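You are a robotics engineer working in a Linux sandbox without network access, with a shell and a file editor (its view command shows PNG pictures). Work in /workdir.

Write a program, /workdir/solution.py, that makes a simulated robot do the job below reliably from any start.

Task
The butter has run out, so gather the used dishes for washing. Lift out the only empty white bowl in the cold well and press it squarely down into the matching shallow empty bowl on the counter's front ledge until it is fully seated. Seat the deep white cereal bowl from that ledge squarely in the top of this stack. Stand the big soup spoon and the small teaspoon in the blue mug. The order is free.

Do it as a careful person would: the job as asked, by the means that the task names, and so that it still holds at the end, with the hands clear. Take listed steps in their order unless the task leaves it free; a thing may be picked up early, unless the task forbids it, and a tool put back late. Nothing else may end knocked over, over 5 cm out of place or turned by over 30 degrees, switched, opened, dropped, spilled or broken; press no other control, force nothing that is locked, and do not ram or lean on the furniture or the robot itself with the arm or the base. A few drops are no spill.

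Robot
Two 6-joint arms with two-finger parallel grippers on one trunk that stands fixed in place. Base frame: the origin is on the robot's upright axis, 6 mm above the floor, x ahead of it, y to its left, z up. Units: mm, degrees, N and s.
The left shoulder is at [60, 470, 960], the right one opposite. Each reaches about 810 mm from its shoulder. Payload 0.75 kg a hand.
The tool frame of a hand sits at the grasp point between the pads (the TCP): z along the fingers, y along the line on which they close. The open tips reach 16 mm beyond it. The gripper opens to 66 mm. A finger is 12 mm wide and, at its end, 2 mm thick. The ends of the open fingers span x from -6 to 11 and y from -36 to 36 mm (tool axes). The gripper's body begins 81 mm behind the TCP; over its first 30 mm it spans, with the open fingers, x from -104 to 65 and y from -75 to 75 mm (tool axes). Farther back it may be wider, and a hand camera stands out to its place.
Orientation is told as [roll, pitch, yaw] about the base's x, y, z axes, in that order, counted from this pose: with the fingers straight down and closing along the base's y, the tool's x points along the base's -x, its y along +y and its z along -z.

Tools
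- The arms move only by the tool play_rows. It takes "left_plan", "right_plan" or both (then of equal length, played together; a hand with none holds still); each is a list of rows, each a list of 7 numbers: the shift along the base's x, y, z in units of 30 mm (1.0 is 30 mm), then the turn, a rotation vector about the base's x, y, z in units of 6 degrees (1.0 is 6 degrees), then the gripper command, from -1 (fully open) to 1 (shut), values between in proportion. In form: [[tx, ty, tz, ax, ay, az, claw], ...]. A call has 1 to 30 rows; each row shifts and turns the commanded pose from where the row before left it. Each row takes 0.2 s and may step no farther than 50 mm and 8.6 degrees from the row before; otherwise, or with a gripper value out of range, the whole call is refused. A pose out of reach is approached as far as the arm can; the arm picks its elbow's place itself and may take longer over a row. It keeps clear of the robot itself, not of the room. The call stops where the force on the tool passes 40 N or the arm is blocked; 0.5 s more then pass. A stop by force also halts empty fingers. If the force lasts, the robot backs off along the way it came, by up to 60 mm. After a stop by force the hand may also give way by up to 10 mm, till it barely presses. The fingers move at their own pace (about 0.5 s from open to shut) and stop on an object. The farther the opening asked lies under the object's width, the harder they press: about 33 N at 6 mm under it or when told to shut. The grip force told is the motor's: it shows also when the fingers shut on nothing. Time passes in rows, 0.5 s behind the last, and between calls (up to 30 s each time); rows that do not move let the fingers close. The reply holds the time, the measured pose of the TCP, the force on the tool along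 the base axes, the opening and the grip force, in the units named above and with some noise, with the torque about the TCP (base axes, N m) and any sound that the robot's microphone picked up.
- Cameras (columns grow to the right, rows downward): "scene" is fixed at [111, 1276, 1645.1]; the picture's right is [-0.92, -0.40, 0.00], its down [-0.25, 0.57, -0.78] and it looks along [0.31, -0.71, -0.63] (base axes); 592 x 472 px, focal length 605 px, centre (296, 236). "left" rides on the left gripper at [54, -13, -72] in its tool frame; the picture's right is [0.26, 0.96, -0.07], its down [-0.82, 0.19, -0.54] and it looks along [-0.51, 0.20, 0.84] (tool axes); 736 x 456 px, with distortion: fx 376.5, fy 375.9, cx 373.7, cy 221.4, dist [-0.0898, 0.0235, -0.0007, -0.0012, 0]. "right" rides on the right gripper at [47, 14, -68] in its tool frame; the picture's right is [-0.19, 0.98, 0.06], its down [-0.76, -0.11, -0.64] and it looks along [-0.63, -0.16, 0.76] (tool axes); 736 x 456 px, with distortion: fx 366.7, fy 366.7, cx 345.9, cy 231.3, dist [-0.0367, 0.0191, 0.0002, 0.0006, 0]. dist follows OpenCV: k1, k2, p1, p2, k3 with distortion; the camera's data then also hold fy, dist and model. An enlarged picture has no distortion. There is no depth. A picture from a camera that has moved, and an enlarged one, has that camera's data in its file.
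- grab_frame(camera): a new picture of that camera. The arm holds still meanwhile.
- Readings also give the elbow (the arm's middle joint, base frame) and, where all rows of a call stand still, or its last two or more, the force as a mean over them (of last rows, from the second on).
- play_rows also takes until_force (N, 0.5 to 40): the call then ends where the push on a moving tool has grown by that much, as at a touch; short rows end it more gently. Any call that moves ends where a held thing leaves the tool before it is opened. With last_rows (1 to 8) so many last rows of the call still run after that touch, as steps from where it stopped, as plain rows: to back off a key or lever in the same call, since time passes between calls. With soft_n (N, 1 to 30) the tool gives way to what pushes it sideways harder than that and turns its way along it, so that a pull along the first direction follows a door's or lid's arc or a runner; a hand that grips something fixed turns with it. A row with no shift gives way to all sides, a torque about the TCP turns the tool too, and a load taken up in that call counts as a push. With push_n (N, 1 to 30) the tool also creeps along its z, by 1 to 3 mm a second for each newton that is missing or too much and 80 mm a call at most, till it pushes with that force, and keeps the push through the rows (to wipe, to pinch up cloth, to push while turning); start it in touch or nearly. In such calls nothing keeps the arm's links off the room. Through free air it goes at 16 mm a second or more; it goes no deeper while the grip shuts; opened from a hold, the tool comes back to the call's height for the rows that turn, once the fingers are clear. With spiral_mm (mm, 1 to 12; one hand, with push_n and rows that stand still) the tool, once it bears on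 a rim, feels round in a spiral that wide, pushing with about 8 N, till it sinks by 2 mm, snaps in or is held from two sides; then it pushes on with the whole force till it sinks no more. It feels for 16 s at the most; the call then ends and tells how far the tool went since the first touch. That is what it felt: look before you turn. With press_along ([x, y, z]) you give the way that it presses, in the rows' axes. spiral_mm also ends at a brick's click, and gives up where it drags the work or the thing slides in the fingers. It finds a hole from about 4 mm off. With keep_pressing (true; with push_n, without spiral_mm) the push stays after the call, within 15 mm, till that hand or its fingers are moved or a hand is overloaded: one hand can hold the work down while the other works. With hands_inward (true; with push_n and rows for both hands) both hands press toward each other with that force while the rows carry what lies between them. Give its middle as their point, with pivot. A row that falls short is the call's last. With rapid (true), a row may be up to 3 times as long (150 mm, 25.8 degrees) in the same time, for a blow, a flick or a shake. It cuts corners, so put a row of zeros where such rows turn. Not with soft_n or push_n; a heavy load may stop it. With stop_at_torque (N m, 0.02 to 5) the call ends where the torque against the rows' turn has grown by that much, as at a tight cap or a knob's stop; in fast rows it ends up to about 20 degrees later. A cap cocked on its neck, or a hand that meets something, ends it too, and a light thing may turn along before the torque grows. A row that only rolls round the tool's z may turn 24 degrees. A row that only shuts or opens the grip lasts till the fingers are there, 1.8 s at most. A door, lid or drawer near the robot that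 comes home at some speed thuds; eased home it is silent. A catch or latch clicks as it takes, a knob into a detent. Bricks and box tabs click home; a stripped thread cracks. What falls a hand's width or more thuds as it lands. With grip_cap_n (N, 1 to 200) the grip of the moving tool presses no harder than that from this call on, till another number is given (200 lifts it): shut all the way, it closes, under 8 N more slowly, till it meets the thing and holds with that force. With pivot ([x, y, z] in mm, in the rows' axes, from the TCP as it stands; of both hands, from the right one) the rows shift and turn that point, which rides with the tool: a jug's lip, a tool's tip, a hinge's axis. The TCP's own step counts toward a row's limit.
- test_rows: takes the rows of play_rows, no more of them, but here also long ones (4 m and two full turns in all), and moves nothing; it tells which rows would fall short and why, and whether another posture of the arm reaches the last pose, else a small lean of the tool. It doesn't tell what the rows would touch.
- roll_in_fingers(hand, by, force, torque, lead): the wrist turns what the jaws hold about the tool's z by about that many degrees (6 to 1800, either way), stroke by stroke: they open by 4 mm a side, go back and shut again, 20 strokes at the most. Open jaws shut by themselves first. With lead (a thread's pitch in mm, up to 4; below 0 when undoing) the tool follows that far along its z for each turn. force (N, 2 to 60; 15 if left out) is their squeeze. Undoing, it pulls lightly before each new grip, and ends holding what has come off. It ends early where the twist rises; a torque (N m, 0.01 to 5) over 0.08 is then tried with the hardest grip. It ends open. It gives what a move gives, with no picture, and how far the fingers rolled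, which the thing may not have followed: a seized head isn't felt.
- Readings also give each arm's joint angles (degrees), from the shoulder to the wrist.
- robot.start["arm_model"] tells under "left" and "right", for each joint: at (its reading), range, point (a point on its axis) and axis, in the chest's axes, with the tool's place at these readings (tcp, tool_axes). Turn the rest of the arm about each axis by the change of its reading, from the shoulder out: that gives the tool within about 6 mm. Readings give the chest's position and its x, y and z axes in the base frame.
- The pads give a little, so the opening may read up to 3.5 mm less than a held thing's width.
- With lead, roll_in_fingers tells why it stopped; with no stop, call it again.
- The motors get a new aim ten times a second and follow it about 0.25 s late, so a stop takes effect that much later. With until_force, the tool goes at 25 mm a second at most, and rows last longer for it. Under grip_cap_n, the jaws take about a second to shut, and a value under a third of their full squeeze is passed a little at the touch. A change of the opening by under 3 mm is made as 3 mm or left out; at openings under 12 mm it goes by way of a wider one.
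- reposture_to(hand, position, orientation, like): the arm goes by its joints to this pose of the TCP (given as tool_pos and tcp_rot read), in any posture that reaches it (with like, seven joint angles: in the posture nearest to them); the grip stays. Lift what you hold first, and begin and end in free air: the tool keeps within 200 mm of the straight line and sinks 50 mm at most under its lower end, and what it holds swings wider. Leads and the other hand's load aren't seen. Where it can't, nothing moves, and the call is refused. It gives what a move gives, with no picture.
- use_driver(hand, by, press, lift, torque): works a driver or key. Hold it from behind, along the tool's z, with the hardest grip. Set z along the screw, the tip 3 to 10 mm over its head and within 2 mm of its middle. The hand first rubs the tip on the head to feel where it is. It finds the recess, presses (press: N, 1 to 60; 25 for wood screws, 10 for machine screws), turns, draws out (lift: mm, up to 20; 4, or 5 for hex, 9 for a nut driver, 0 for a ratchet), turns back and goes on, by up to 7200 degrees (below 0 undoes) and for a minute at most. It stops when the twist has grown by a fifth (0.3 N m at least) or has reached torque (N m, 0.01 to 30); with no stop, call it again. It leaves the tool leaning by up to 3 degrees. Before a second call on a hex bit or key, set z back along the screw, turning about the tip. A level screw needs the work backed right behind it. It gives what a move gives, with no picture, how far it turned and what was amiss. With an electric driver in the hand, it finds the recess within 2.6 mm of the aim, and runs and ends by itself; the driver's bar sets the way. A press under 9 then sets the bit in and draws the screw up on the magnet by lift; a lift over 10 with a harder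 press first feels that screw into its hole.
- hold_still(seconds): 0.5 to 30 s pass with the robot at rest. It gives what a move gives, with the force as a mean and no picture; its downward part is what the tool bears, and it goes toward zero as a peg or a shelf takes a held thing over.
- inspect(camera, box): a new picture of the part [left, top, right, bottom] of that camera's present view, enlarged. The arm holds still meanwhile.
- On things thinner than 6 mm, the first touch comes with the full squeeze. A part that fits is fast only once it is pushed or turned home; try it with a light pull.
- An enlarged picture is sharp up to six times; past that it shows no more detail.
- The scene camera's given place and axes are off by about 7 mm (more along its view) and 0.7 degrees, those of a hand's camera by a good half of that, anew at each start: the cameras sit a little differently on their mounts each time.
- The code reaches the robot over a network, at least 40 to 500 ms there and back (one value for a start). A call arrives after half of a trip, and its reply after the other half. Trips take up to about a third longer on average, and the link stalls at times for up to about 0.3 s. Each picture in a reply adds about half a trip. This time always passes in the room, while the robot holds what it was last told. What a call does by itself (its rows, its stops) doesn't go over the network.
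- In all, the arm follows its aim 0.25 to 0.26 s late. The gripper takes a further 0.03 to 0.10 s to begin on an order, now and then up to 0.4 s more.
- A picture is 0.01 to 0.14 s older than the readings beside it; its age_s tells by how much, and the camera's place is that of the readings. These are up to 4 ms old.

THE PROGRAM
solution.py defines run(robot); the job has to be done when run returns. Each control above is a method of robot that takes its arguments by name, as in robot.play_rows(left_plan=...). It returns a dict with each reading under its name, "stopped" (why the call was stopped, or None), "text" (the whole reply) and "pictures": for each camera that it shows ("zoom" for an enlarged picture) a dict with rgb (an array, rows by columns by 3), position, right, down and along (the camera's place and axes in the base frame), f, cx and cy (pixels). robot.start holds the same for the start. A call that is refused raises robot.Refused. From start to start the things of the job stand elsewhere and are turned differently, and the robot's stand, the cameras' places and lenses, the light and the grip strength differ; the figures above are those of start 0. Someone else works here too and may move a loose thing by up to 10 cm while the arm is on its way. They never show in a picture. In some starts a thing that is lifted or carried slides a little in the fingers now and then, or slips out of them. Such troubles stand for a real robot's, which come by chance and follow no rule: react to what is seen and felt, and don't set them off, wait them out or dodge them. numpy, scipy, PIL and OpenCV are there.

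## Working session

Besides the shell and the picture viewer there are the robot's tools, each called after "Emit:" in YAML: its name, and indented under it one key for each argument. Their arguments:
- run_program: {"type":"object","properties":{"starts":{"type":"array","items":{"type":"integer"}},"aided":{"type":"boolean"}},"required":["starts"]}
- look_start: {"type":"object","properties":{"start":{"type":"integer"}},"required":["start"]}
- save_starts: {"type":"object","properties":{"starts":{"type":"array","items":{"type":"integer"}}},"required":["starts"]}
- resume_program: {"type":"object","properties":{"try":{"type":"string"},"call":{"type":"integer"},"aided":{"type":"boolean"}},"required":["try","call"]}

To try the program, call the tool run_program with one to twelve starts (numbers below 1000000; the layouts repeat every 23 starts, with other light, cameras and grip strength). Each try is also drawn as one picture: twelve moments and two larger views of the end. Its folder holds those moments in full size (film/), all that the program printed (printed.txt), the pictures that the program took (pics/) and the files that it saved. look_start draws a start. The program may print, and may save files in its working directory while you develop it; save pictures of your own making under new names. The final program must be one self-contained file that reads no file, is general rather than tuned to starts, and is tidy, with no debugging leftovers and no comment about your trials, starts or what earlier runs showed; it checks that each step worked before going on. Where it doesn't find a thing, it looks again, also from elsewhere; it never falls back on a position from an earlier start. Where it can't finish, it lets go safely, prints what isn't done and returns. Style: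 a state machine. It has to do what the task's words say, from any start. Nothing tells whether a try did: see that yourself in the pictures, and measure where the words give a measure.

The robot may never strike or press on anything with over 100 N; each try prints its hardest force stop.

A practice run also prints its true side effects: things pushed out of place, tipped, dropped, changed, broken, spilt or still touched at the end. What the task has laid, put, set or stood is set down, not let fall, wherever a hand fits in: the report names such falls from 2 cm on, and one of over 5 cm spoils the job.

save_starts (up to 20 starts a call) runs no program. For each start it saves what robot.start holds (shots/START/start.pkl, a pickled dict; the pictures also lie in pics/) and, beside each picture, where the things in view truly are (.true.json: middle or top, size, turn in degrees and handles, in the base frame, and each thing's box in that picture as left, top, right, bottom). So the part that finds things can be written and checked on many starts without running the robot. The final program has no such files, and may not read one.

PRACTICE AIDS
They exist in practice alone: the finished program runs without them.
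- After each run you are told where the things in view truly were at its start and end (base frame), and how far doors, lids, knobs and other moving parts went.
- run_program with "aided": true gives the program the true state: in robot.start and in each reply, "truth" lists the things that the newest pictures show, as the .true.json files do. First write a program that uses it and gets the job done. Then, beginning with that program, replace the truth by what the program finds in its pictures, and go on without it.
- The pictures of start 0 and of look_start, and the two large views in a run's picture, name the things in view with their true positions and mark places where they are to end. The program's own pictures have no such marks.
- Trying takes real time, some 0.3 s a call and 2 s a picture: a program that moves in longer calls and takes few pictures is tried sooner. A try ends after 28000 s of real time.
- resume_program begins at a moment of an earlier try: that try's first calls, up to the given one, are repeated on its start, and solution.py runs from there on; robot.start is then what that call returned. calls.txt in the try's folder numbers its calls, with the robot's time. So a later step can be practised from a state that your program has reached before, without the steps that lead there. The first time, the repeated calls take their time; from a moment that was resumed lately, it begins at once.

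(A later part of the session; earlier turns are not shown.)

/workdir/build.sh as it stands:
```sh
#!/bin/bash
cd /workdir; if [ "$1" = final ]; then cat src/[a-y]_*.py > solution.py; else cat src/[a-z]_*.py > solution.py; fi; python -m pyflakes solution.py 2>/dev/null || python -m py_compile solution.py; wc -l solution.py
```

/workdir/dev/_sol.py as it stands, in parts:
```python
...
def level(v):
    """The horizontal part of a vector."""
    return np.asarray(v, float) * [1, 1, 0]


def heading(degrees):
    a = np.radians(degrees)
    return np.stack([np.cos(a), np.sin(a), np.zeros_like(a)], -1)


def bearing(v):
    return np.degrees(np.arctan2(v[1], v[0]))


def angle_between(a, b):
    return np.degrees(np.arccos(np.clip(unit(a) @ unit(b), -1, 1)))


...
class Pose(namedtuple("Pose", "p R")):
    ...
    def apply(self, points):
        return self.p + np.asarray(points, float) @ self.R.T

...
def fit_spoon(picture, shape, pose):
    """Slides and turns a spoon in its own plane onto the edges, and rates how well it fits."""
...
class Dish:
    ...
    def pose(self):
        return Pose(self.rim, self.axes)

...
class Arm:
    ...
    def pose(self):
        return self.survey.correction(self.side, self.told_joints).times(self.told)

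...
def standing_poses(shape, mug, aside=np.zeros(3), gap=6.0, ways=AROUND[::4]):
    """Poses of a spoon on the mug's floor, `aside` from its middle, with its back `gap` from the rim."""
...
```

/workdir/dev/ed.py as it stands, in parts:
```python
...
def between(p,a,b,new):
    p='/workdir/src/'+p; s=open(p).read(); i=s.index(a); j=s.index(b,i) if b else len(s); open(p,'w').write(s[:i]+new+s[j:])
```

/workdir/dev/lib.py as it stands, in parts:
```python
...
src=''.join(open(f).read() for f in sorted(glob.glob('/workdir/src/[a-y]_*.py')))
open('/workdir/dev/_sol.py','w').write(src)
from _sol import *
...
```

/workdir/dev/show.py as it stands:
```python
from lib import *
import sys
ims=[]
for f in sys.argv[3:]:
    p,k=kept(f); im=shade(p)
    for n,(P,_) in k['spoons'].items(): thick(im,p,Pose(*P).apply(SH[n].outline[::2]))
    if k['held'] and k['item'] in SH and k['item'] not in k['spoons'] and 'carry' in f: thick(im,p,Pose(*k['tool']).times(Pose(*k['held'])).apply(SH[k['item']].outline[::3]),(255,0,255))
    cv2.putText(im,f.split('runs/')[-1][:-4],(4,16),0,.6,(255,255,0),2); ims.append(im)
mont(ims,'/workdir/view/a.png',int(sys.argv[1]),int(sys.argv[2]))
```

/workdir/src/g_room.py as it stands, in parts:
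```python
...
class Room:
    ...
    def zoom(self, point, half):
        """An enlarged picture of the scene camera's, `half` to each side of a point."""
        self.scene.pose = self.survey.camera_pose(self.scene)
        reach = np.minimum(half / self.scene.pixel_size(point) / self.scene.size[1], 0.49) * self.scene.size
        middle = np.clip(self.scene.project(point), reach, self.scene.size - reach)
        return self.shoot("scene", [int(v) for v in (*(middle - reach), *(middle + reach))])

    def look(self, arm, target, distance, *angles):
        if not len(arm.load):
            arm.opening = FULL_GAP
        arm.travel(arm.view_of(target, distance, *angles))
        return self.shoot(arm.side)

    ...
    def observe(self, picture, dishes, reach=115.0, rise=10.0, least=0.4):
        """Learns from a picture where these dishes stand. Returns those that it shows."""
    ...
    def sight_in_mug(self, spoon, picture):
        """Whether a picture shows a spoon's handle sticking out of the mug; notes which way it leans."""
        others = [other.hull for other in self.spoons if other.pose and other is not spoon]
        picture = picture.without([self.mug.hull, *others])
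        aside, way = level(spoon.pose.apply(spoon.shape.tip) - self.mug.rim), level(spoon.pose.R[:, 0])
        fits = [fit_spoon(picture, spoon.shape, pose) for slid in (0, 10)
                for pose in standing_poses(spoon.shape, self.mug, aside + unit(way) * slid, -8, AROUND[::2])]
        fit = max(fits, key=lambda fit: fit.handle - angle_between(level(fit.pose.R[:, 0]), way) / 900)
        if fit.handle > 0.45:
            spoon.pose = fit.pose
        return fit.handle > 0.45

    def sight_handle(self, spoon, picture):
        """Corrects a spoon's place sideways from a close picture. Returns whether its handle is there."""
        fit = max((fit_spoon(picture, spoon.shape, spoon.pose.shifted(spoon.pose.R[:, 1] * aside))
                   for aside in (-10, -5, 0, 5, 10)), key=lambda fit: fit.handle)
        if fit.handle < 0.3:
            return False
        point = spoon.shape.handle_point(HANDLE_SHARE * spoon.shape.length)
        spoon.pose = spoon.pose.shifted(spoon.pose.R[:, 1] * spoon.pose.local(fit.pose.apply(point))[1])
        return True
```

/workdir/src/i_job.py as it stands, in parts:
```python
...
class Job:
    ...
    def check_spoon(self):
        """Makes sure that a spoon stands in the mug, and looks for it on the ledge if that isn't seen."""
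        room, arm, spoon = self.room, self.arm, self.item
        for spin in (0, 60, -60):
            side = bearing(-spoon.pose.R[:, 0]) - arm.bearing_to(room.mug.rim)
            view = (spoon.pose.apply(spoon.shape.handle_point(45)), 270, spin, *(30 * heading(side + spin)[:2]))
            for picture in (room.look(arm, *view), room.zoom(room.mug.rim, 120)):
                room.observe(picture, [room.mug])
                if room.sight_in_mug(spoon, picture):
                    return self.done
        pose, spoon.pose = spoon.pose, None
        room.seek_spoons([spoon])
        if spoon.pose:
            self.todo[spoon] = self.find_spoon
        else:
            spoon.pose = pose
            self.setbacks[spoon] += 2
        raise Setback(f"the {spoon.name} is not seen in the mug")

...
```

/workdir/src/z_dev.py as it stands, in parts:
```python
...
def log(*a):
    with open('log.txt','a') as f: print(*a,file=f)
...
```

```bash
cd /workdir && cat > /tmp/e.py <<'EOF'
import sys; sys.path.insert(0,'/workdir/dev'); from ed import *
between('g_room.py','        aside, way = level(spoon.pose.apply(spoon.shape.tip)','    def sight_handle','''        back = level(-spoon.pose.R[:, 2])
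        fits = [fit_spoon(picture, spoon.shape, standing_poses(spoon.shape, self.mug, -slid * way, -8, [way])[0])
                for way in heading(bearing(back) + np.arange(-72, 73, 6.0)) for slid in range(-10, 31, 10)]
        fit = max(fits, key=lambda fit: fit.handle - angle_between(level(-fit.pose.R[:, 2]), back) / 900)
        if fit.handle > 0.42:
            spoon.pose = fit.pose
        return fit.handle > 0.42

''')
sub('i_job.py','''            for picture in (room.look(arm, *view), room.zoom(room.mug.rim, 120)):
                room.observe(picture, [room.mug])
                if room.sight_in_mug(spoon, picture):
                    return self.done
''','''            picture = room.look(arm, *view)
            room.observe(picture, [room.mug])
            if room.sight_in_mug(spoon, picture):
                return self.done
''')
EOF
python /tmp/e.py && ./build.sh
```

```text
1933 solution.py
```

Emit:
run_program:
  starts: [9,0,2,3]
  aided: true

```text
start 9: the program ran to its end; ended at 413 s after 222 calls; force stops 4, the hardest at 40 N; side effects: none; picture: runs/013_start9/film.png
truly, at the start (base frame, mm): butter bowl middle [748.0, 486.0, 794.0], turned -95.0 degrees; spare bowl top [562.0, 470.0, 909.0], turned -86.0 degrees; cereal bowl middle [612.0, 646.0, 937.0], turned 80.0 degrees; butter bowl top [748.0, 486.0, 775.0], turned -95.0 degrees; soup spoon middle [406.0, 224.0, 912.0], turned -99.0 degrees; teaspoon middle [538.0, 80.0, 910.0], turned 165.0 degrees; mug middle [578.0, -581.0, 950.0], turned -117.0 degrees; tumbler middle [470.0, -730.0, 945.0], turned -97.0 degrees; mug middle [537.0, 307.0, 950.0], turned -26.0 degrees; fridge switch middle [341.0, 282.0, 795.0], turned to 10.0 degrees (shut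 -10.0, open 10.0); glass cupboard drawer middle [483.0, -349.0, 782.0], slid to 0.0 (shut 0.0, open 475.0); fridge thermostat middle [323.0, 198.0, 793.0], turned to -25.0 degrees (shut -75.0, open 75.0); spare bowl middle [562.0, 470.0, 928.0], turned -86.0 degrees
truly, at the end (base frame, mm): butter bowl middle [559.0, 473.0, 937.0], turned -61.0 degrees; spare bowl top [559.0, 473.0, 909.0], turned -83.0 degrees; cereal bowl middle [560.0, 473.0, 952.0], turned 89.0 degrees; butter bowl top [559.0, 473.0, 918.0], turned -61.0 degrees; soup spoon middle [546.0, 317.0, 983.0], turned -171.0 degrees; mug top [521.0, 314.0, 910.0], turned -26.0 degrees; teaspoon middle [542.0, 324.0, 974.0], turned -158.0 degrees; spare bowl middle [559.0, 473.0, 928.0], turned -83.0 degrees; mug middle [537.0, 307.0, 950.0], turned -26.0 degrees; mug middle [578.0, -581.0, 950.0], turned -117.0 degrees; tumbler middle [470.0, -730.0, 945.0], turned -97.0 degrees
truly, parts that move: fridge switch turns from -10 (shut) to 10 (open) degrees: 10 at the start, 10 to 10 on the way, 10 at the end; glass cupboard drawer slides from 0 (shut) to 475 (open) mm: 0 at the start, 0 to 0 on the way, 0 at the end; fridge thermostat turns from -75 (shut) to 75 (open) degrees: -25 at the start, -25 to -25 on the way, -25 at the end; kitchen scale tare button slides from 0 (shut) to 2 (open) mm: -0 at the start, -0 to -0 on the way, -0 at the end
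Setback: the blue mug is not seen where it was
All done.

start 0: the program ran to its end; ended at 378 s after 212 calls; force stops 0; side effects: none; picture: runs/013_start0/film.png
truly, at the start (base frame, mm): butter bowl middle [557.0, 789.0, 785.0], turned -49.0 degrees; spare bowl top [418.0, 620.0, 900.0], turned -54.0 degrees; cereal bowl middle [319.0, 795.0, 928.0], turned 67.0 degrees; butter bowl top [557.0, 789.0, 766.0], turned -49.0 degrees; soup spoon middle [385.0, 460.0, 903.0], turned 122.0 degrees; teaspoon middle [684.0, 271.0, 901.0], turned 113.0 degrees; mug middle [523.0, 513.0, 941.0], turned -17.0 degrees; spare bowl middle [418.0, 620.0, 919.0], turned -54.0 degrees; fridge switch middle [425.0, 352.0, 786.0], turned to 10.0 degrees (shut -10.0, open 10.0); fridge thermostat middle [474.0, 282.0, 784.0], turned to -25.0 degrees (shut -75.0, open 75.0)
truly, at the end (base frame, mm): butter bowl middle [410.0, 621.0, 927.0], turned 5.0 degrees; spare bowl top [410.0, 621.0, 900.0], turned -55.0 degrees; cereal bowl middle [411.0, 621.0, 943.0], turned -54.0 degrees; butter bowl top [410.0, 621.0, 908.0], turned 5.0 degrees; soup spoon middle [539.0, 501.0, 986.0], turned 161.0 degrees; mug top [507.0, 519.0, 901.0], turned -15.0 degrees; teaspoon middle [496.0, 542.0, 967.0], turned -51.0 degrees; spare bowl middle [410.0, 621.0, 919.0], turned -55.0 degrees; mug middle [524.0, 515.0, 941.0], turned -15.0 degrees
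truly, parts that move: fridge switch turns from -10 (shut) to 10 (open) degrees: 10 at the start, 10 to 10 on the way, 10 at the end; fridge thermostat turns from -75 (shut) to 75 (open) degrees: -25 at the start, -25 to -25 on the way, -25 at the end; kitchen scale tare button slides from 0 (shut) to 2 (open) mm: -0 at the start, -0 to -0 on the way, -0 at the end
Setback: the left hand has lost its hold
Setback: the blue mug is not seen where it was
All done.

start 2: the program ran to its end; ended at 305 s after 166 calls; force stops 2, the hardest at 40 N; side effects: none; picture: runs/013_start2/film.png
truly, at the start (base frame, mm): butter bowl middle [655.0, -315.0, 790.0], turned -93.0 degrees; spare bowl top [472.0, -336.0, 905.0], turned -93.0 degrees; cereal bowl middle [481.0, -138.0, 933.0], turned -172.0 degrees; butter bowl top [655.0, -315.0, 771.0], turned -93.0 degrees; soup spoon middle [311.0, -552.0, 909.0], turned -60.0 degrees; teaspoon middle [307.0, -750.0, 907.0], turned -141.0 degrees; side plate middle [490.0, 377.0, 940.0], turned -101.0 degrees; side plate middle [490.0, 378.0, 934.0], turned -106.0 degrees; spare bowl middle [472.0, -336.0, 924.0], turned -93.0 degrees; side plate middle [490.0, 378.0, 928.0], turned -95.0 degrees; side plate middle [490.0, 378.0, 922.0], turned -94.0 degrees; side plate middle [491.0, 378.0, 916.0], turned -100.0 degrees; side plate middle [490.0, 378.0, 909.0], turned -114.0 degrees; fridge switch middle [257.0, -522.0, 792.0], turned to 10.0 degrees (shut -10.0, open 10.0); mug middle [467.0, -611.0, 947.0], turned 93.0 degrees; cold well thermostat middle [298.0, -89.0, 790.0], turned to -25.0 degrees (shut -75.0, open 75.0)
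truly, at the end (base frame, mm): butter bowl middle [471.0, -333.0, 933.0], turned -27.0 degrees; cereal bowl middle [471.0, -333.0, 948.0], turned 166.0 degrees; soup spoon middle [475.0, -651.0, 979.0], turned 101.0 degrees; teaspoon middle [466.0, -647.0, 968.0], turned 96.0 degrees; side plate middle [490.0, 377.0, 940.0], turned -101.0 degrees; side plate middle [490.0, 378.0, 934.0], turned -106.0 degrees; mug middle [467.0, -611.0, 947.0], turned 93.0 degrees; side plate middle [490.0, 378.0, 928.0], turned -95.0 degrees; side plate middle [490.0, 378.0, 922.0], turned -94.0 degrees; spare bowl middle [471.0, -333.0, 924.0], turned -87.0 degrees; side plate middle [491.0, 378.0, 916.0], turned -100.0 degrees; side plate middle [490.0, 378.0, 909.0], turned -114.0 degrees; fridge thermostat middle [240.0, -605.0, 790.0], turned to -25.0 degrees (shut -75.0, open 75.0); foil lid middle [590.0, -500.0, 827.0], its own corners [[561.0, -501.0, 829.0], [596.0, -529.0, 836.0], [619.0, -499.0, 825.0], [584.0, -473.0, 819.0]], 100% lying open
truly, parts that move: fridge switch turns from -10 (shut) to 10 (open) degrees: 10 at the start, 10 to 10 on the way, 10 at the end; cold well thermostat turns from -75 (shut) to 75 (open) degrees: -25 at the start, -25 to -25 on the way, -25 at the end; kitchen scale tare button slides from 0 (shut) to 2 (open) mm: -0 at the start, -0 to -0 on the way, -0 at the end; fridge thermostat turns from -75 (shut) to 75 (open) degrees: -25 at the start, -25 to -25 on the way, -25 at the end
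All done.

start 3: the program ran to its end; ended at 432 s after 235 calls; force stops 0; side effects: none; picture: runs/013_start3/film.png
truly, at the start (base frame, mm): butter bowl middle [616.0, 367.0, 781.0], turned -91.0 degrees; spare bowl top [364.0, 311.0, 896.0], turned 88.0 degrees; cereal bowl middle [436.0, 526.0, 924.0], turned 100.0 degrees; butter bowl top [616.0, 367.0, 762.0], turned -91.0 degrees; soup spoon middle [331.0, -108.0, 900.0], turned 135.0 degrees; mug top [459.0, 137.0, 897.0], turned -104.0 degrees; teaspoon middle [331.0, 143.0, 897.0], turned -155.0 degrees; spare bowl middle [364.0, 311.0, 915.0], turned 88.0 degrees; mug middle [455.0, 119.0, 938.0], turned -104.0 degrees; glass cupboard drawer middle [476.0, -500.0, 770.0], slid to 0.0 (shut 0.0, open 475.0); kitchen scale tare button middle [664.0, -440.0, 909.0], slid to -0.0 (shut 0.0, open 2.0); mug middle [605.0, -716.0, 938.0], turned -108.0 degrees
truly, at the end (base frame, mm): butter bowl middle [364.0, 315.0, 924.0], turned -89.0 degrees; spare bowl top [364.0, 315.0, 896.0], turned 91.0 degrees; cereal bowl middle [364.0, 315.0, 939.0], turned -4.0 degrees; butter bowl top [364.0, 315.0, 905.0], turned -89.0 degrees; soup spoon middle [480.0, 159.0, 975.0], turned -145.0 degrees; mug top [459.0, 137.0, 897.0], turned -104.0 degrees; teaspoon middle [479.0, 120.0, 964.0], turned 127.0 degrees; spare bowl middle [364.0, 315.0, 915.0], turned 91.0 degrees; glass cupboard drawer middle [476.0, -500.0, 770.0], slid to 0.0 (shut 0.0, open 475.0); mug middle [455.0, 119.0, 938.0], turned -104.0 degrees; kitchen scale tare button middle [664.0, -440.0, 909.0], slid to -0.0 (shut 0.0, open 2.0); mug middle [605.0, -716.0, 938.0], turned -108.0 degrees
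truly, parts that move: glass cupboard drawer slides from 0 (shut) to 475 (open) mm: 0 at the start, 0 to 0 on the way, 0 at the end; kitchen scale tare button slides from 0 (shut) to 2 (open) mm: -0 at the start, -0 to -0 on the way, -0 at the end; cold well thermostat turns from -75 (shut) to 75 (open) degrees: -25 at the start, -25 to -25 on the way, -25 at the end
Setback: the cereal bowl is not seen where it was
Setback: the blue mug is not seen where it was
Setback: the left hand has lost its hold
All done.
```

```bash
cd /workdir && ls runs/013_start9 | grep -v pkl; cat > dev/lg.sh <<'EOF'
#!/bin/bash
for d in "$@"; do echo "== $d"; grep -v -e sight -e quality -e ERR -e "HELD end" /workdir/runs/$d/log.txt | awk '!/play/ || /FORCE|SLIP/' | cut -c1-190; done
EOF
chmod +x dev/lg.sh; dev/lg.sh 013_start9 013_start0
```

```text
calls.txt
film
film.png
log.txt
pics
printed.txt
solution.py
== 013_start9
  TRUE mug [537.0, 307.0, 950.0] moved [-41. 888.   0.] yaw -26.0 tilt 0 z [903.0, 998.0]
STATE look_round  call 0 t 0 cpu 0
  food [array([0., 0.]), array([ -10.1, -164.2])] wall 97
STATE find_bowl butter bowl call 19 t 33.6 cpu 4
  GRASP left -14 clear -0 [769.9 554.4 812.1] fingers [ 0.5 -0.5 -0.7] q [ 6.3 69.3 28.2  2.2 47.9 20.2] turns [38.3 -8.1] relay None
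STATE take_bowl butter bowl call 21 t 37.2 cpu 6
  still scene True 0.94 0.57 [-0.4  0.1  0.7]
     play 33 l 7  at [768.6 558.6 879.6] err [ -5.6   7.  -63.9] [ 0.8  5.1 -0.4] F [-21.1  -2.9  -1.6] bend 18 gap 4.1 stopped in row 5 (left hand): FORCE at 40 N 
     play 35 l 7  at [772.5 552.4 931.1] err [ -1.8   0.8 -82.4] [-0.7  7.2 -0.1] F [-34.3  -4.8  -5.6] bend 18 gap 4.0 stopped in row 4 (left hand): FORCE at 40 N 
     play 36 l 7  at [772.5 551.9 933.6] err [ -1.8   0.3 -79.9] [-0.5  7.1 -0.3] F [-27.7  -3.6  -4.7] bend 18 gap 4.0 stopped in row 3 (left hand): FORCE at 40 N 
     play 37 l 7  at [773.6 552.1 944. ] err [ -0.7   0.5 -69.5] [-0.2  5.7 -0.5] F [5.6 1.3 2.9] bend 18 gap 4.0 stopped in row 3 (left hand): FORCE at 40 N 
STATE carry_bowl butter bowl call 38 t 66.2 cpu 6
  TRUE butter bowl [562.0, 475.0, 1005.0] moved [-186.  -11.  211.] yaw -61.0 tilt 3 z [976.0, 1035.0]
  HELD pic butter bowl err [ 1.2 -7.6  3.1] in tool [ 1.1 -8.2 -0.1] tilt 0.9 3
  held_bowl (array([-2.3,  2.2,  3.5]), np.float64(4.3)) stack seen True
STATE nest_bowl butter bowl call 41 t 71.7 cpu 6
STATE square_bowl butter bowl call 50 t 85.6 cpu 6
  TRUE butter bowl [558.0, 474.0, 938.0] moved [ -4.  -1. -67.] yaw -58.0 tilt 2 z [910.0, 967.0]
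  TRUE spare bowl [559.0, 473.0, 928.0] moved [-3.  3.  0.] yaw -83.0 tilt 0 z [903.0, 952.0]
  top tilt [4.5 0.2] true 2
STATE press_bowl butter bowl call 52 t 89.1 cpu 7
  pressed 18 at 1.6
  top tilt [-0.4 -1.4] true 2
STATE find_bowl cereal bowl call 60 t 108.2 cpu 7
  GRASP left 33 clear 43 [564.9 691.8 970.8] fingers [ 0.2 -0.2 -1. ] q [ 29.8  38.1  52.2 -15.6  85.7 -16.8] turns [0. 0.] relay None
STATE take_bowl cereal bowl call 62 t 113.1 cpu 9
  still scene True 0.92 0.85 [-0.1  0.3  0.3]
STATE carry_bowl cereal bowl call 74 t 130.9 cpu 9
  TRUE cereal bowl [558.0, 473.0, 1012.0] moved [ -54. -173.   75.] yaw 89.0 tilt 1 z [976.0, 1048.0]
  HELD pic cereal bowl err [ 3.  -4.6  3.3] in tool [ 2.1 -5.8 -1.6] tilt 0.2 1
  held_bowl (array([ 0.8, -0.5,  1.4]), np.float64(1.5)) stack seen True
STATE nest_bowl cereal bowl call 77 t 135.8 cpu 10
STATE square_bowl cereal bowl call 86 t 149.9 cpu 10
  TRUE butter bowl [559.0, 473.0, 937.0] moved [ 0. -1. -1.] yaw -61.0 tilt 0 z [912.0, 962.0]
  TRUE cereal bowl [559.0, 473.0, 952.0] moved [  1.   0. -60.] yaw 89.0 tilt 0 z [918.0, 987.0]
  top tilt [1.  0.4] true 0
STATE press_bowl cereal bowl call 88 t 153.0 cpu 10
  pressed 18 at 2.6
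  top tilt [0.6 0.3] true 0
STATE find_spoon teaspoon call 96 t 172.7 cpu 11
  spoons soup spoon err [4.5 4.3 2.3] yaw -0.2
  spoons teaspoon err [-3.8  4.   2.3] yaw 0.1
  spoons teaspoon err [-0.8  5.4  2.3] yaw 0.0
  GRASP left 40 clear 50 [529.2  76.8 921.8] fingers [-0.3  0.  -0.9] q [-43.   45.1  49.   11.1  69.7 147.8] turns [-0. -0.] relay [483.1 107.7 905.3]
STATE take_spoon teaspoon call 100 t 191.4 cpu 25
  handle True teaspoon err [-0.8  5.1  2.3] yaw 0.0
STATE shift_spoon teaspoon call 112 t 215.3 cpu 25
STATE find_spoon teaspoon call 119 t 228.2 cpu 25
  TRUE teaspoon [483.0, 113.0, 910.0] moved [-55.  33.   0.] yaw -135.0 tilt 0 z [903.0, 917.0]
  spoons teaspoon err [2.1 3.2 3.5] yaw -0.6
  GRASP left 63 clear 49 [507.6 132.6 922.5] fingers [ 0.5  0.  -0.9] q [-28.   56.2  30.3 -25.5 101.8 -78.4] turns [ 0. -0.] relay None
STATE take_spoon teaspoon call 121 t 232.6 cpu 27
  handle True teaspoon err [2.1 3.8 3.5] yaw -0.6
STATE carry_spoon teaspoon call 132 t 252.3 cpu 27
  TRUE teaspoon [540.0, 319.0, 1087.0] moved [ 57. 206. 177.] yaw -169.0 tilt 78 z [1017.0, 1157.0]
  HELD pic teaspoon err [ 0.8 -4.3  4.3] in tool [-3.2 -4.4 -2.8] tilt 78.3 78
STATE stand_spoon teaspoon call 135 t 257.2 cpu 27
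  TRUE teaspoon [538.0, 317.0, 1037.0] moved [ -2.  -2. -50.] yaw -171.0 tilt 78 z [967.0, 1107.0]
  HELD pic teaspoon err [ 1.8 -4.7  4.3] in tool [-3.8 -4.9 -2.1] tilt 78.4 78
  still scene False 0.51 0.76 [-1.1 -1.   0.2]
  HELD pic teaspoon err [ 1.8 -4.7  4.3] in tool [-3.8 -4.9 -2.1] tilt 78.4 78
  still left False None
SETBACK Setback('the blue mug is not seen where it was')
STATE recover teaspoon call 140 t 261.4 cpu 27
STATE find_spoon teaspoon call 149 t 280.9 cpu 28
  TRUE teaspoon [483.0, 113.0, 910.0] moved [ -55. -204. -127.] yaw -136.0 tilt 0 z [903.0, 917.0]
  spoons
  spoons
  spoons teaspoon err [4.  3.6 3.8] yaw -0.1
  spoons teaspoon err [3.7 3.8 4. ] yaw -0.1
  GRASP left 61 clear 50 [507.1 130.8 923. ] fingers [ 0.5  0.  -0.9] q [-28.1  57.   28.8 -25.6 102.6 -78.5] turns [-0. -0.] relay None
STATE take_spoon teaspoon call 155 t 299.6 cpu 40
  handle True teaspoon err [3.7 3.7 4. ] yaw -0.1
STATE carry_spoon teaspoon call 166 t 318.5 cpu 41
  TRUE teaspoon [539.0, 318.0, 1088.0] moved [ 56. 205. 178.] yaw -169.0 tilt 78 z [1019.0, 1158.0]
  HELD pic teaspoon err [ 0.7 -5.9  5. ] in tool [-3.5 -6.  -3.6] tilt 78.4 78
STATE stand_spoon teaspoon call 169 t 323.7 cpu 41
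  TRUE teaspoon [538.0, 317.0, 1038.0] moved [ -1.  -1. -50.] yaw -170.0 tilt 78 z [968.0, 1107.0]
  HELD pic teaspoon err [ 0.9 -6.1  4.5] in tool [-3.2 -6.2 -3.1] tilt 78.5 78
  still scene False 0.49 0.76 [-1.  -0.9  0.1]
  HELD pic teaspoon err [ 0.9 -6.1  4.5] in tool [-3.2 -6.2 -3.1] tilt 78.5 78
  still left False None
STATE check_spoon teaspoon call 182 t 341.5 cpu 41
  TRUE teaspoon [545.0, 320.0, 975.0] moved [  7.   3. -63.] yaw -169.0 tilt 72 z [907.0, 1044.0]
  in mug left True teaspoon err [-1.4  5.6  2.1] yaw -1.0
STATE find_spoon soup spoon call 184 t 344.4 cpu 42
  spoons soup spoon err [5.1 1.3 5.4] yaw -0.4
  GRASP left 55 clear 28 [411.1 246.8 924.6] fingers [ 0.  0. -1.] q [-32.   15.2  97.1   0.7  67.9  65.4] turns [0. 0.] relay None
STATE take_spoon soup spoon call 186 t 348.4 cpu 44
  handle True soup spoon err [5.1 1.5 5.4] yaw -0.4
STATE carry_spoon soup spoon call 197 t 367.5 cpu 44
  TRUE soup spoon [541.0, 317.0, 1105.0] moved [135.  93. 193.] yaw -170.0 tilt 75 z [1017.0, 1194.0]
  HELD pic soup spoon err [ 0.8 -5.   5.9] in tool [ 5.6  5.1 -1.9] tilt 75.1 75
STATE stand_spoon soup spoon call 200 t 373.7 cpu 45
  TRUE soup spoon [540.0, 318.0, 1055.0] moved [ -1.   1. -50.] yaw -170.0 tilt 75 z [967.0, 1144.0]
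  HELD pic soup spoon err [ 0.9 -6.1  5.9] in tool [ 5.6  6.2 -2. ] tilt 75.3 75
  still scene False 0.54 0.76 [-0.9 -0.9  0.2]
  HELD pic soup spoon err [ 0.9 -6.1  5.9] in tool [ 5.6  6.2 -2. ] tilt 75.3 75
  still left False None
STATE check_spoon soup spoon call 217 t 395.4 cpu 45
  TRUE soup spoon [546.0, 317.0, 983.0] moved [  6.  -1. -72.] yaw -171.0 tilt 57 z [903.0, 1063.0]
  TRUE teaspoon [542.0, 324.0, 974.0] moved [-3.  4. -1.] yaw -158.0 tilt 69 z [906.0, 1043.0]
  in mug left False soup spoon err [-12.    3.8  11.8] yaw 3.0
  in mug left True soup spoon err [-19.5   9.5  -6.2] yaw -6.0
STATE finish soup spoon call 221 t 407.5 cpu 47
== 013_start0
STATE look_round  call 0 t 0 cpu 0
  food [array([0., 0.]), array([ -12.5, -160.3])] wall 99
STATE find_bowl butter bowl call 19 t 31.7 cpu 4
  GRASP left 27 clear 25 [521.1 848.6 805.1] fingers [ 0.4 -0.3 -0.9] q [ 47.2  59.4  44.7 -24.2  73.6  14.7] turns [6.9 4.4] relay None
STATE take_bowl butter bowl call 21 t 36.2 cpu 6
  still scene True 0.94 0.30 [-0.4  0.4  0. ]
STATE carry_bowl butter bowl call 34 t 53.2 cpu 6
  TRUE butter bowl [412.0, 623.0, 993.0] moved [-145. -166.  208.] yaw 4.0 tilt 2 z [966.0, 1020.0]
  HELD pic butter bowl err [ 6.7 -2.2  0.6] in tool [ 1.8 -6.5  2.3] tilt 0.6 2
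  held_bowl (array([2.6, 0.8, 1.7]), np.float64(3.0)) stack seen True
STATE nest_bowl butter bowl call 37 t 58.5 cpu 7
STATE square_bowl butter bowl call 46 t 69.0 cpu 7
  TRUE butter bowl [408.0, 622.0, 928.0] moved [ -4.  -1. -65.] yaw 6.0 tilt 2 z [899.0, 957.0]
  TRUE spare bowl [410.0, 621.0, 919.0] moved [-8.  1.  0.] yaw -53.0 tilt 0 z [894.0, 943.0]
  top tilt [ 2.2 -0.4] true 2
STATE press_bowl butter bowl call 48 t 73.4 cpu 7
  pressed 18 at -0.5
  top tilt [ 0.4 -0.3] true 1
STATE find_bowl cereal bowl call 56 t 88.8 cpu 8
  GRASP left 33 clear 44 [372.2 847.6 962.6] fingers [-0.2 -0.2 -1. ] q [ 51.5  45.1  41.5  -2.8 112.6 -86.1] turns [0. 0.] relay None
STATE take_bowl cereal bowl call 58 t 92.9 cpu 10
  still scene True 0.99 0.76 [-0.4  0.2  0.1]
STATE carry_bowl cereal bowl call 69 t 108.5 cpu 10
  TRUE cereal bowl [405.0, 606.0, 966.0] moved [  86. -189.   38.] yaw -53.0 tilt 24 z [895.0, 1037.0]
  HELD pic cereal bowl err [ 5.  16.1 41.9] in tool [ -6.4  27.7 -35.1] tilt 0.1 24
  held_bowl (array([ 7.1, -9.2, 36. ]), np.float64(23.4)) stack seen True
STATE nest_bowl cereal bowl call 72 t 115.8 cpu 11
  STOPPED stopped in row 5 (left hand): the held thing left the tool; the commanded pose is now the measured one
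     play 73 l 5  at [ 427.6  543.  1033.8] err [-0.4  0.9  5.2] [-0.  -0.7 -0.5] F [-0.8 -0.6 -0.9] bend 85 gap 0.0 SLIP
SETBACK Setback('the left hand has lost its hold')
STATE recover cereal bowl call 73 t 118.3 cpu 11
STATE find_bowl cereal bowl call 73 t 118.3 cpu 11
  TRUE cereal bowl [411.0, 621.0, 943.0] moved [  6.  15. -23.] yaw -54.0 tilt 0 z [909.0, 977.0]
  FALLEN False [321.9 796.5 966.6] 0.0 {'name': 'cereal bowl', 'centre': [411.0, 621.0, 943.0], 'size': [150.0, 148.0, 68.0], 'yaw': -54.0, 'tilt': 0, 'foot_top_z': [909.0, 977.0]}
  GRASP left 33 clear 44 [372.2 847.6 962.6] fingers [-0.2 -0.2 -1. ] q [ 51.6  45.1  41.6  -2.8 112.6 -86.1] turns [0. 0.] relay None
STATE square_bowl cereal bowl call 86 t 164.3 cpu 49
  top tilt [ 0.6 -0.1] true 0
STATE press_bowl cereal bowl call 88 t 172.9 cpu 49
  pressed 18 at 0.3
  top tilt [ 0.6 -0. ] true 0
STATE find_spoon teaspoon call 96 t 188.9 cpu 50
  spoons soup spoon err [-0.2 -2.3  4.7] yaw 0.7
  spoons teaspoon err [ 1.2 -1.4  4.7] yaw 0.1
  spoons teaspoon err [-1.4 -1.   4.7] yaw -0.7
  GRASP left 37 clear 32 [681.6 279.4 916.8] fingers [-0.6  0.  -0.8] q [ -5.6  55.6  37.1 -40.   70.9  66.3] turns [-0. -0.] relay [588.6 318.1 898.7]
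STATE take_spoon teaspoon call 100 t 205.7 cpu 63
  handle True teaspoon err [-1.4 -0.9  4.7] yaw -0.7
STATE shift_spoon teaspoon call 111 t 222.3 cpu 63
STATE find_spoon teaspoon call 118 t 232.7 cpu 63
  TRUE teaspoon [590.0, 317.0, 901.0] moved [-94.  46.   0.] yaw 113.0 tilt 5 z [893.0, 909.0]
  spoons teaspoon err [-2.  -0.6  4.1] yaw -0.4
  GRASP left 51 clear 85 [601.2 291.6 914.2] fingers [ 0.  0. -1.] q [-16.6  52.7  34.6  -3.7  94.7  48. ] turns [-0.  0.] relay None
STATE take_spoon teaspoon call 120 t 237.9 cpu 65
  handle True teaspoon err [-2.  -0.4  4.1] yaw -0.4
STATE carry_spoon teaspoon call 131 t 252.9 cpu 66
  TRUE teaspoon [521.0, 534.0, 1083.0] moved [-69. 217. 182.] yaw -131.0 tilt 80 z [1013.0, 1153.0]
  HELD pic teaspoon err [-0.  -1.5  2.6] in tool [-2.3 -1.  -1.7] tilt 78.5 80
STATE stand_spoon teaspoon call 134 t 260.3 cpu 66
  TRUE teaspoon [519.0, 534.0, 1032.0] moved [ -2.   0. -51.] yaw -133.0 tilt 80 z [962.0, 1102.0]
  HELD pic teaspoon err [ 0.8 -2.3  1.8] in tool [-1.5 -2.2 -1.5] tilt 78.5 80
  still scene True 0.68 1.00 [-0.3 -0.6 -0.5]
STATE check_spoon teaspoon call 147 t 273.6 cpu 66
  TRUE teaspoon [496.0, 542.0, 967.0] moved [-23.   8. -65.] yaw -50.0 tilt 73 z [897.0, 1036.0]
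  TRUE mug [524.0, 515.0, 941.0] moved [1. 2. 0.] yaw -15.0 tilt 0 z [894.0, 989.0]
  in mug left True teaspoon err [5.8 0.5 5.3] yaw -13.8
STATE find_spoon soup spoon call 149 t 278.2 cpu 67
  spoons soup spoon err [ 0.2 -2.5  5.9] yaw -0.1
  GRASP left 66 clear 37 [406.4 430.3 918.2] fingers [ 0.5  0.  -0.9] q [ -14.8   17.9   99.3   13.6   86.3 -144.7] turns [ 0. -0.] relay None
STATE take_spoon soup spoon call 151 t 281.8 cpu 69
  handle True soup spoon err [ 0.2 -3.   5.9] yaw -0.1
STATE carry_spoon soup spoon call 162 t 299.4 cpu 69
  TRUE soup spoon [524.0, 508.0, 1103.0] moved [139.  48. 200.] yaw 162.0 tilt 84 z [1013.0, 1192.0]
  HELD pic soup spoon err [ 0.3 -0.1  3.2] in tool [ 2.8 -0.  -1.5] tilt 83.5 84
STATE stand_spoon soup spoon call 165 t 304.9 cpu 70
  TRUE soup spoon [523.0, 506.0, 1052.0] moved [ -1.  -2. -51.] yaw 164.0 tilt 84 z [962.0, 1141.0]
  HELD pic soup spoon err [ 1.3 -0.1  3.6] in tool [ 3.6 -0.5 -1. ] tilt 83.6 84
  still scene False 0.50 1.00 [ 0.1 -0.3 -0.6]
  HELD pic soup spoon err [ 1.3 -0.1  4.6] in tool [ 4.5 -0.5 -1.6] tilt 83.6 84
  still left False None
SETBACK Setback('the blue mug is not seen where it was')
STATE recover soup spoon call 170 t 307.8 cpu 70
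STATE find_spoon soup spoon call 179 t 325.6 cpu 70
  TRUE soup spoon [385.0, 461.0, 903.0] moved [-138.  -45. -148.] yaw 123.0 tilt 0 z [894.0, 912.0]
  spoons soup spoon err [-0.7 -2.9  5.9] yaw -0.1
  spoons soup spoon err [-0.3 -2.5  6. ] yaw -0.9
  GRASP left 66 clear 39 [409.1 427.2 916. ] fingers [ 0.5  0.  -0.9] q [-15.1  18.8  98.4  13.5  86.4  34.9] turns [0. 0.] relay None
STATE take_spoon soup spoon call 182 t 335.7 cpu 76
  handle True soup spoon err [-0.3 -2.3  6. ] yaw -0.9
STATE carry_spoon soup spoon call 193 t 351.3 cpu 76
  TRUE soup spoon [526.0, 507.0, 1106.0] moved [141.  46. 203.] yaw 160.0 tilt 85 z [1017.0, 1195.0]
  HELD pic soup spoon err [-1.2  1.   0.7] in tool [ 0.3  0.4 -1.7] tilt 83.6 85
STATE stand_spoon soup spoon call 196 t 356.8 cpu 77
  TRUE soup spoon [526.0, 506.0, 1055.0] moved [  0.  -1. -51.] yaw 161.0 tilt 85 z [966.0, 1145.0]
  HELD pic soup spoon err [-1.4  0.2 -0.1] in tool [ 0.9 -0.4 -1. ] tilt 83.9 85
  still scene False 0.40 1.00 [ 0.4 -0.9  0.4]
  HELD pic soup spoon err [-1.4  0.2 -0.1] in tool [ 0.9 -0.4 -1. ] tilt 83.9 85
  still left False None
STATE check_spoon soup spoon call 209 t 369.7 cpu 77
  TRUE soup spoon [539.0, 501.0, 986.0] moved [ 13.  -5. -69.] yaw 161.0 tilt 76 z [897.0, 1075.0]
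  in mug left True soup spoon err [ 9.2 -0.9  5.5] yaw -1.8
STATE finish soup spoon call 211 t 373.3 cpu 78
```

```bash
cd /workdir && sed -n '/STATE take_bowl cereal/,/STATE recover/p' runs/013_start0/log.txt | cut -c1-200 | head -40; cd dev; python show.py 3 520 ../runs/013_start0/k07[0-3]*.pkl ../runs/013_start0/k169*.pkl ../runs/013_start0/k170*.pkl ../runs/013_start9/k139*.pkl ../runs/013_start9/k140*.pkl ../runs/013_start0/k138*.pkl
```

```text
STATE take_bowl cereal bowl call 58 t 92.9 cpu 10
     play 59 l 15  at [ 371.7  847.2 1113.6] err [-0.5 -0.4  1. ] [0.3 0.1 0.3] F [-16.9 -21.  -16.1] bend 19 gap 40.0 
     play 60 l 3  at [ 373.8  847.1 1075.7] err [ 1.6 -0.5  3.1] [ 0.3 -0.3 -0.2] F [-6.1 -8.  -2.1] bend 17 gap 40.0 
     play 61 l 2  at [ 372.4  847.2 1034.7] err [ 0.2 -0.4 -2.8] [-0.6  0.2 -0.2] F [-4.2 -6.1 -0.5] bend 18 gap 40.0 
     play 62 l 2  at [ 372.2  847.4 1009. ] err [-0.  -0.2  1.4] [ 0.2 -0.3  0.2] F [2.4 3.1 6. ] bend 21 gap 40.0 
  still scene True 0.99 0.76 [-0.4  0.2  0.1]
     play 64 l 2  at [372.2 848.5 982.6] err [-0.   0.9 -0. ] [0.2 0.  0.1] F [2.5 3.5 6.8] bend 24 gap 40.0 
     play 65 l 1  at [371.  847.5 962.2] err [-1.2 -0.1 -6.3] [-0.5  0.7  0. ] F [21.6 26.8  4.2] bend 29 gap 40.0 
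     play 66 l 1  at [372.4 848.4 963. ] err [0.2 0.8 0.4] [ 0.   0.  -0.1] F [20.4 27.3  4.3] bend 30 gap 40.0 
     play 67 l 0  at [372.4 848.  963.2] err   F [3.3 4.6 0.4] bend 30 gap 3.4 
     play 68 l 3  at [372.7 847.7 989.2] err [ 0.3 -0.3  1. ] [ 0.2 -0.2  0. ] F [-19.5 -24.5 -12.2] bend 23 gap 3.4 
     play 69 l 2  at [ 372.3  848.  1013. ] err [-0.   0.  -0.2] [-0.1  0.3  0. ] F [-17.9 -22.7 -12.2] bend 17 gap 3.4 
STATE carry_bowl cereal bowl call 69 t 108.5 cpu 10
     play 70 l 14  at [ 418.9  549.3 1054.1] err [ 1.  -1.8 -3.8] [-0.7  0.7 -0. ] F [17.4  2.5  0. ] bend 80 gap 4.5 
     play 71 l 1  at [ 416.9  550.1 1039.7] err [-0.9 -0.9  1.8] [-0.1  0.   0.1] F [17.9  1.9  2. ] bend 83 gap 4.5 
  TRUE cereal bowl [405.0, 606.0, 966.0] moved [  86. -189.   38.] yaw -53.0 tilt 24 z [895.0, 1037.0]
  HELD pic cereal bowl err [ 5.  16.1 41.9] in tool [ -6.4  27.7 -35.1] tilt 0.1 24
    sight scene butter bowl 1.00 0.53 [-0.3  1.5  1.6] [-0.3 -0.2]
  held_bowl (array([ 7.1, -9.2, 36. ]), np.float64(23.4)) stack seen True
  ERR butt2 [1.2 2.1 3.2] blue1 [ 3.1 -1.2  3.3] counter 897.0
  HELD end cereal bowl err [-1.1  4.4  7.6] in tool [ 0.7  6.6 -5.8] tilt 23.4 24
STATE nest_bowl cereal bowl call 72 t 115.8 cpu 11
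  STOPPED stopped in row 5 (left hand): the held thing left the tool; the commanded pose is now the measured one
     play 73 l 5  at [ 427.6  543.  1033.8] err [-0.4  0.9  5.2] [-0.  -0.7 -0.5] F [-0.8 -0.6 -0.9] bend 85 gap 0.0 SLIP
SETBACK Setback('the left hand has lost its hold')
STATE recover cereal bowl call 73 t 118.3 cpu 11
```

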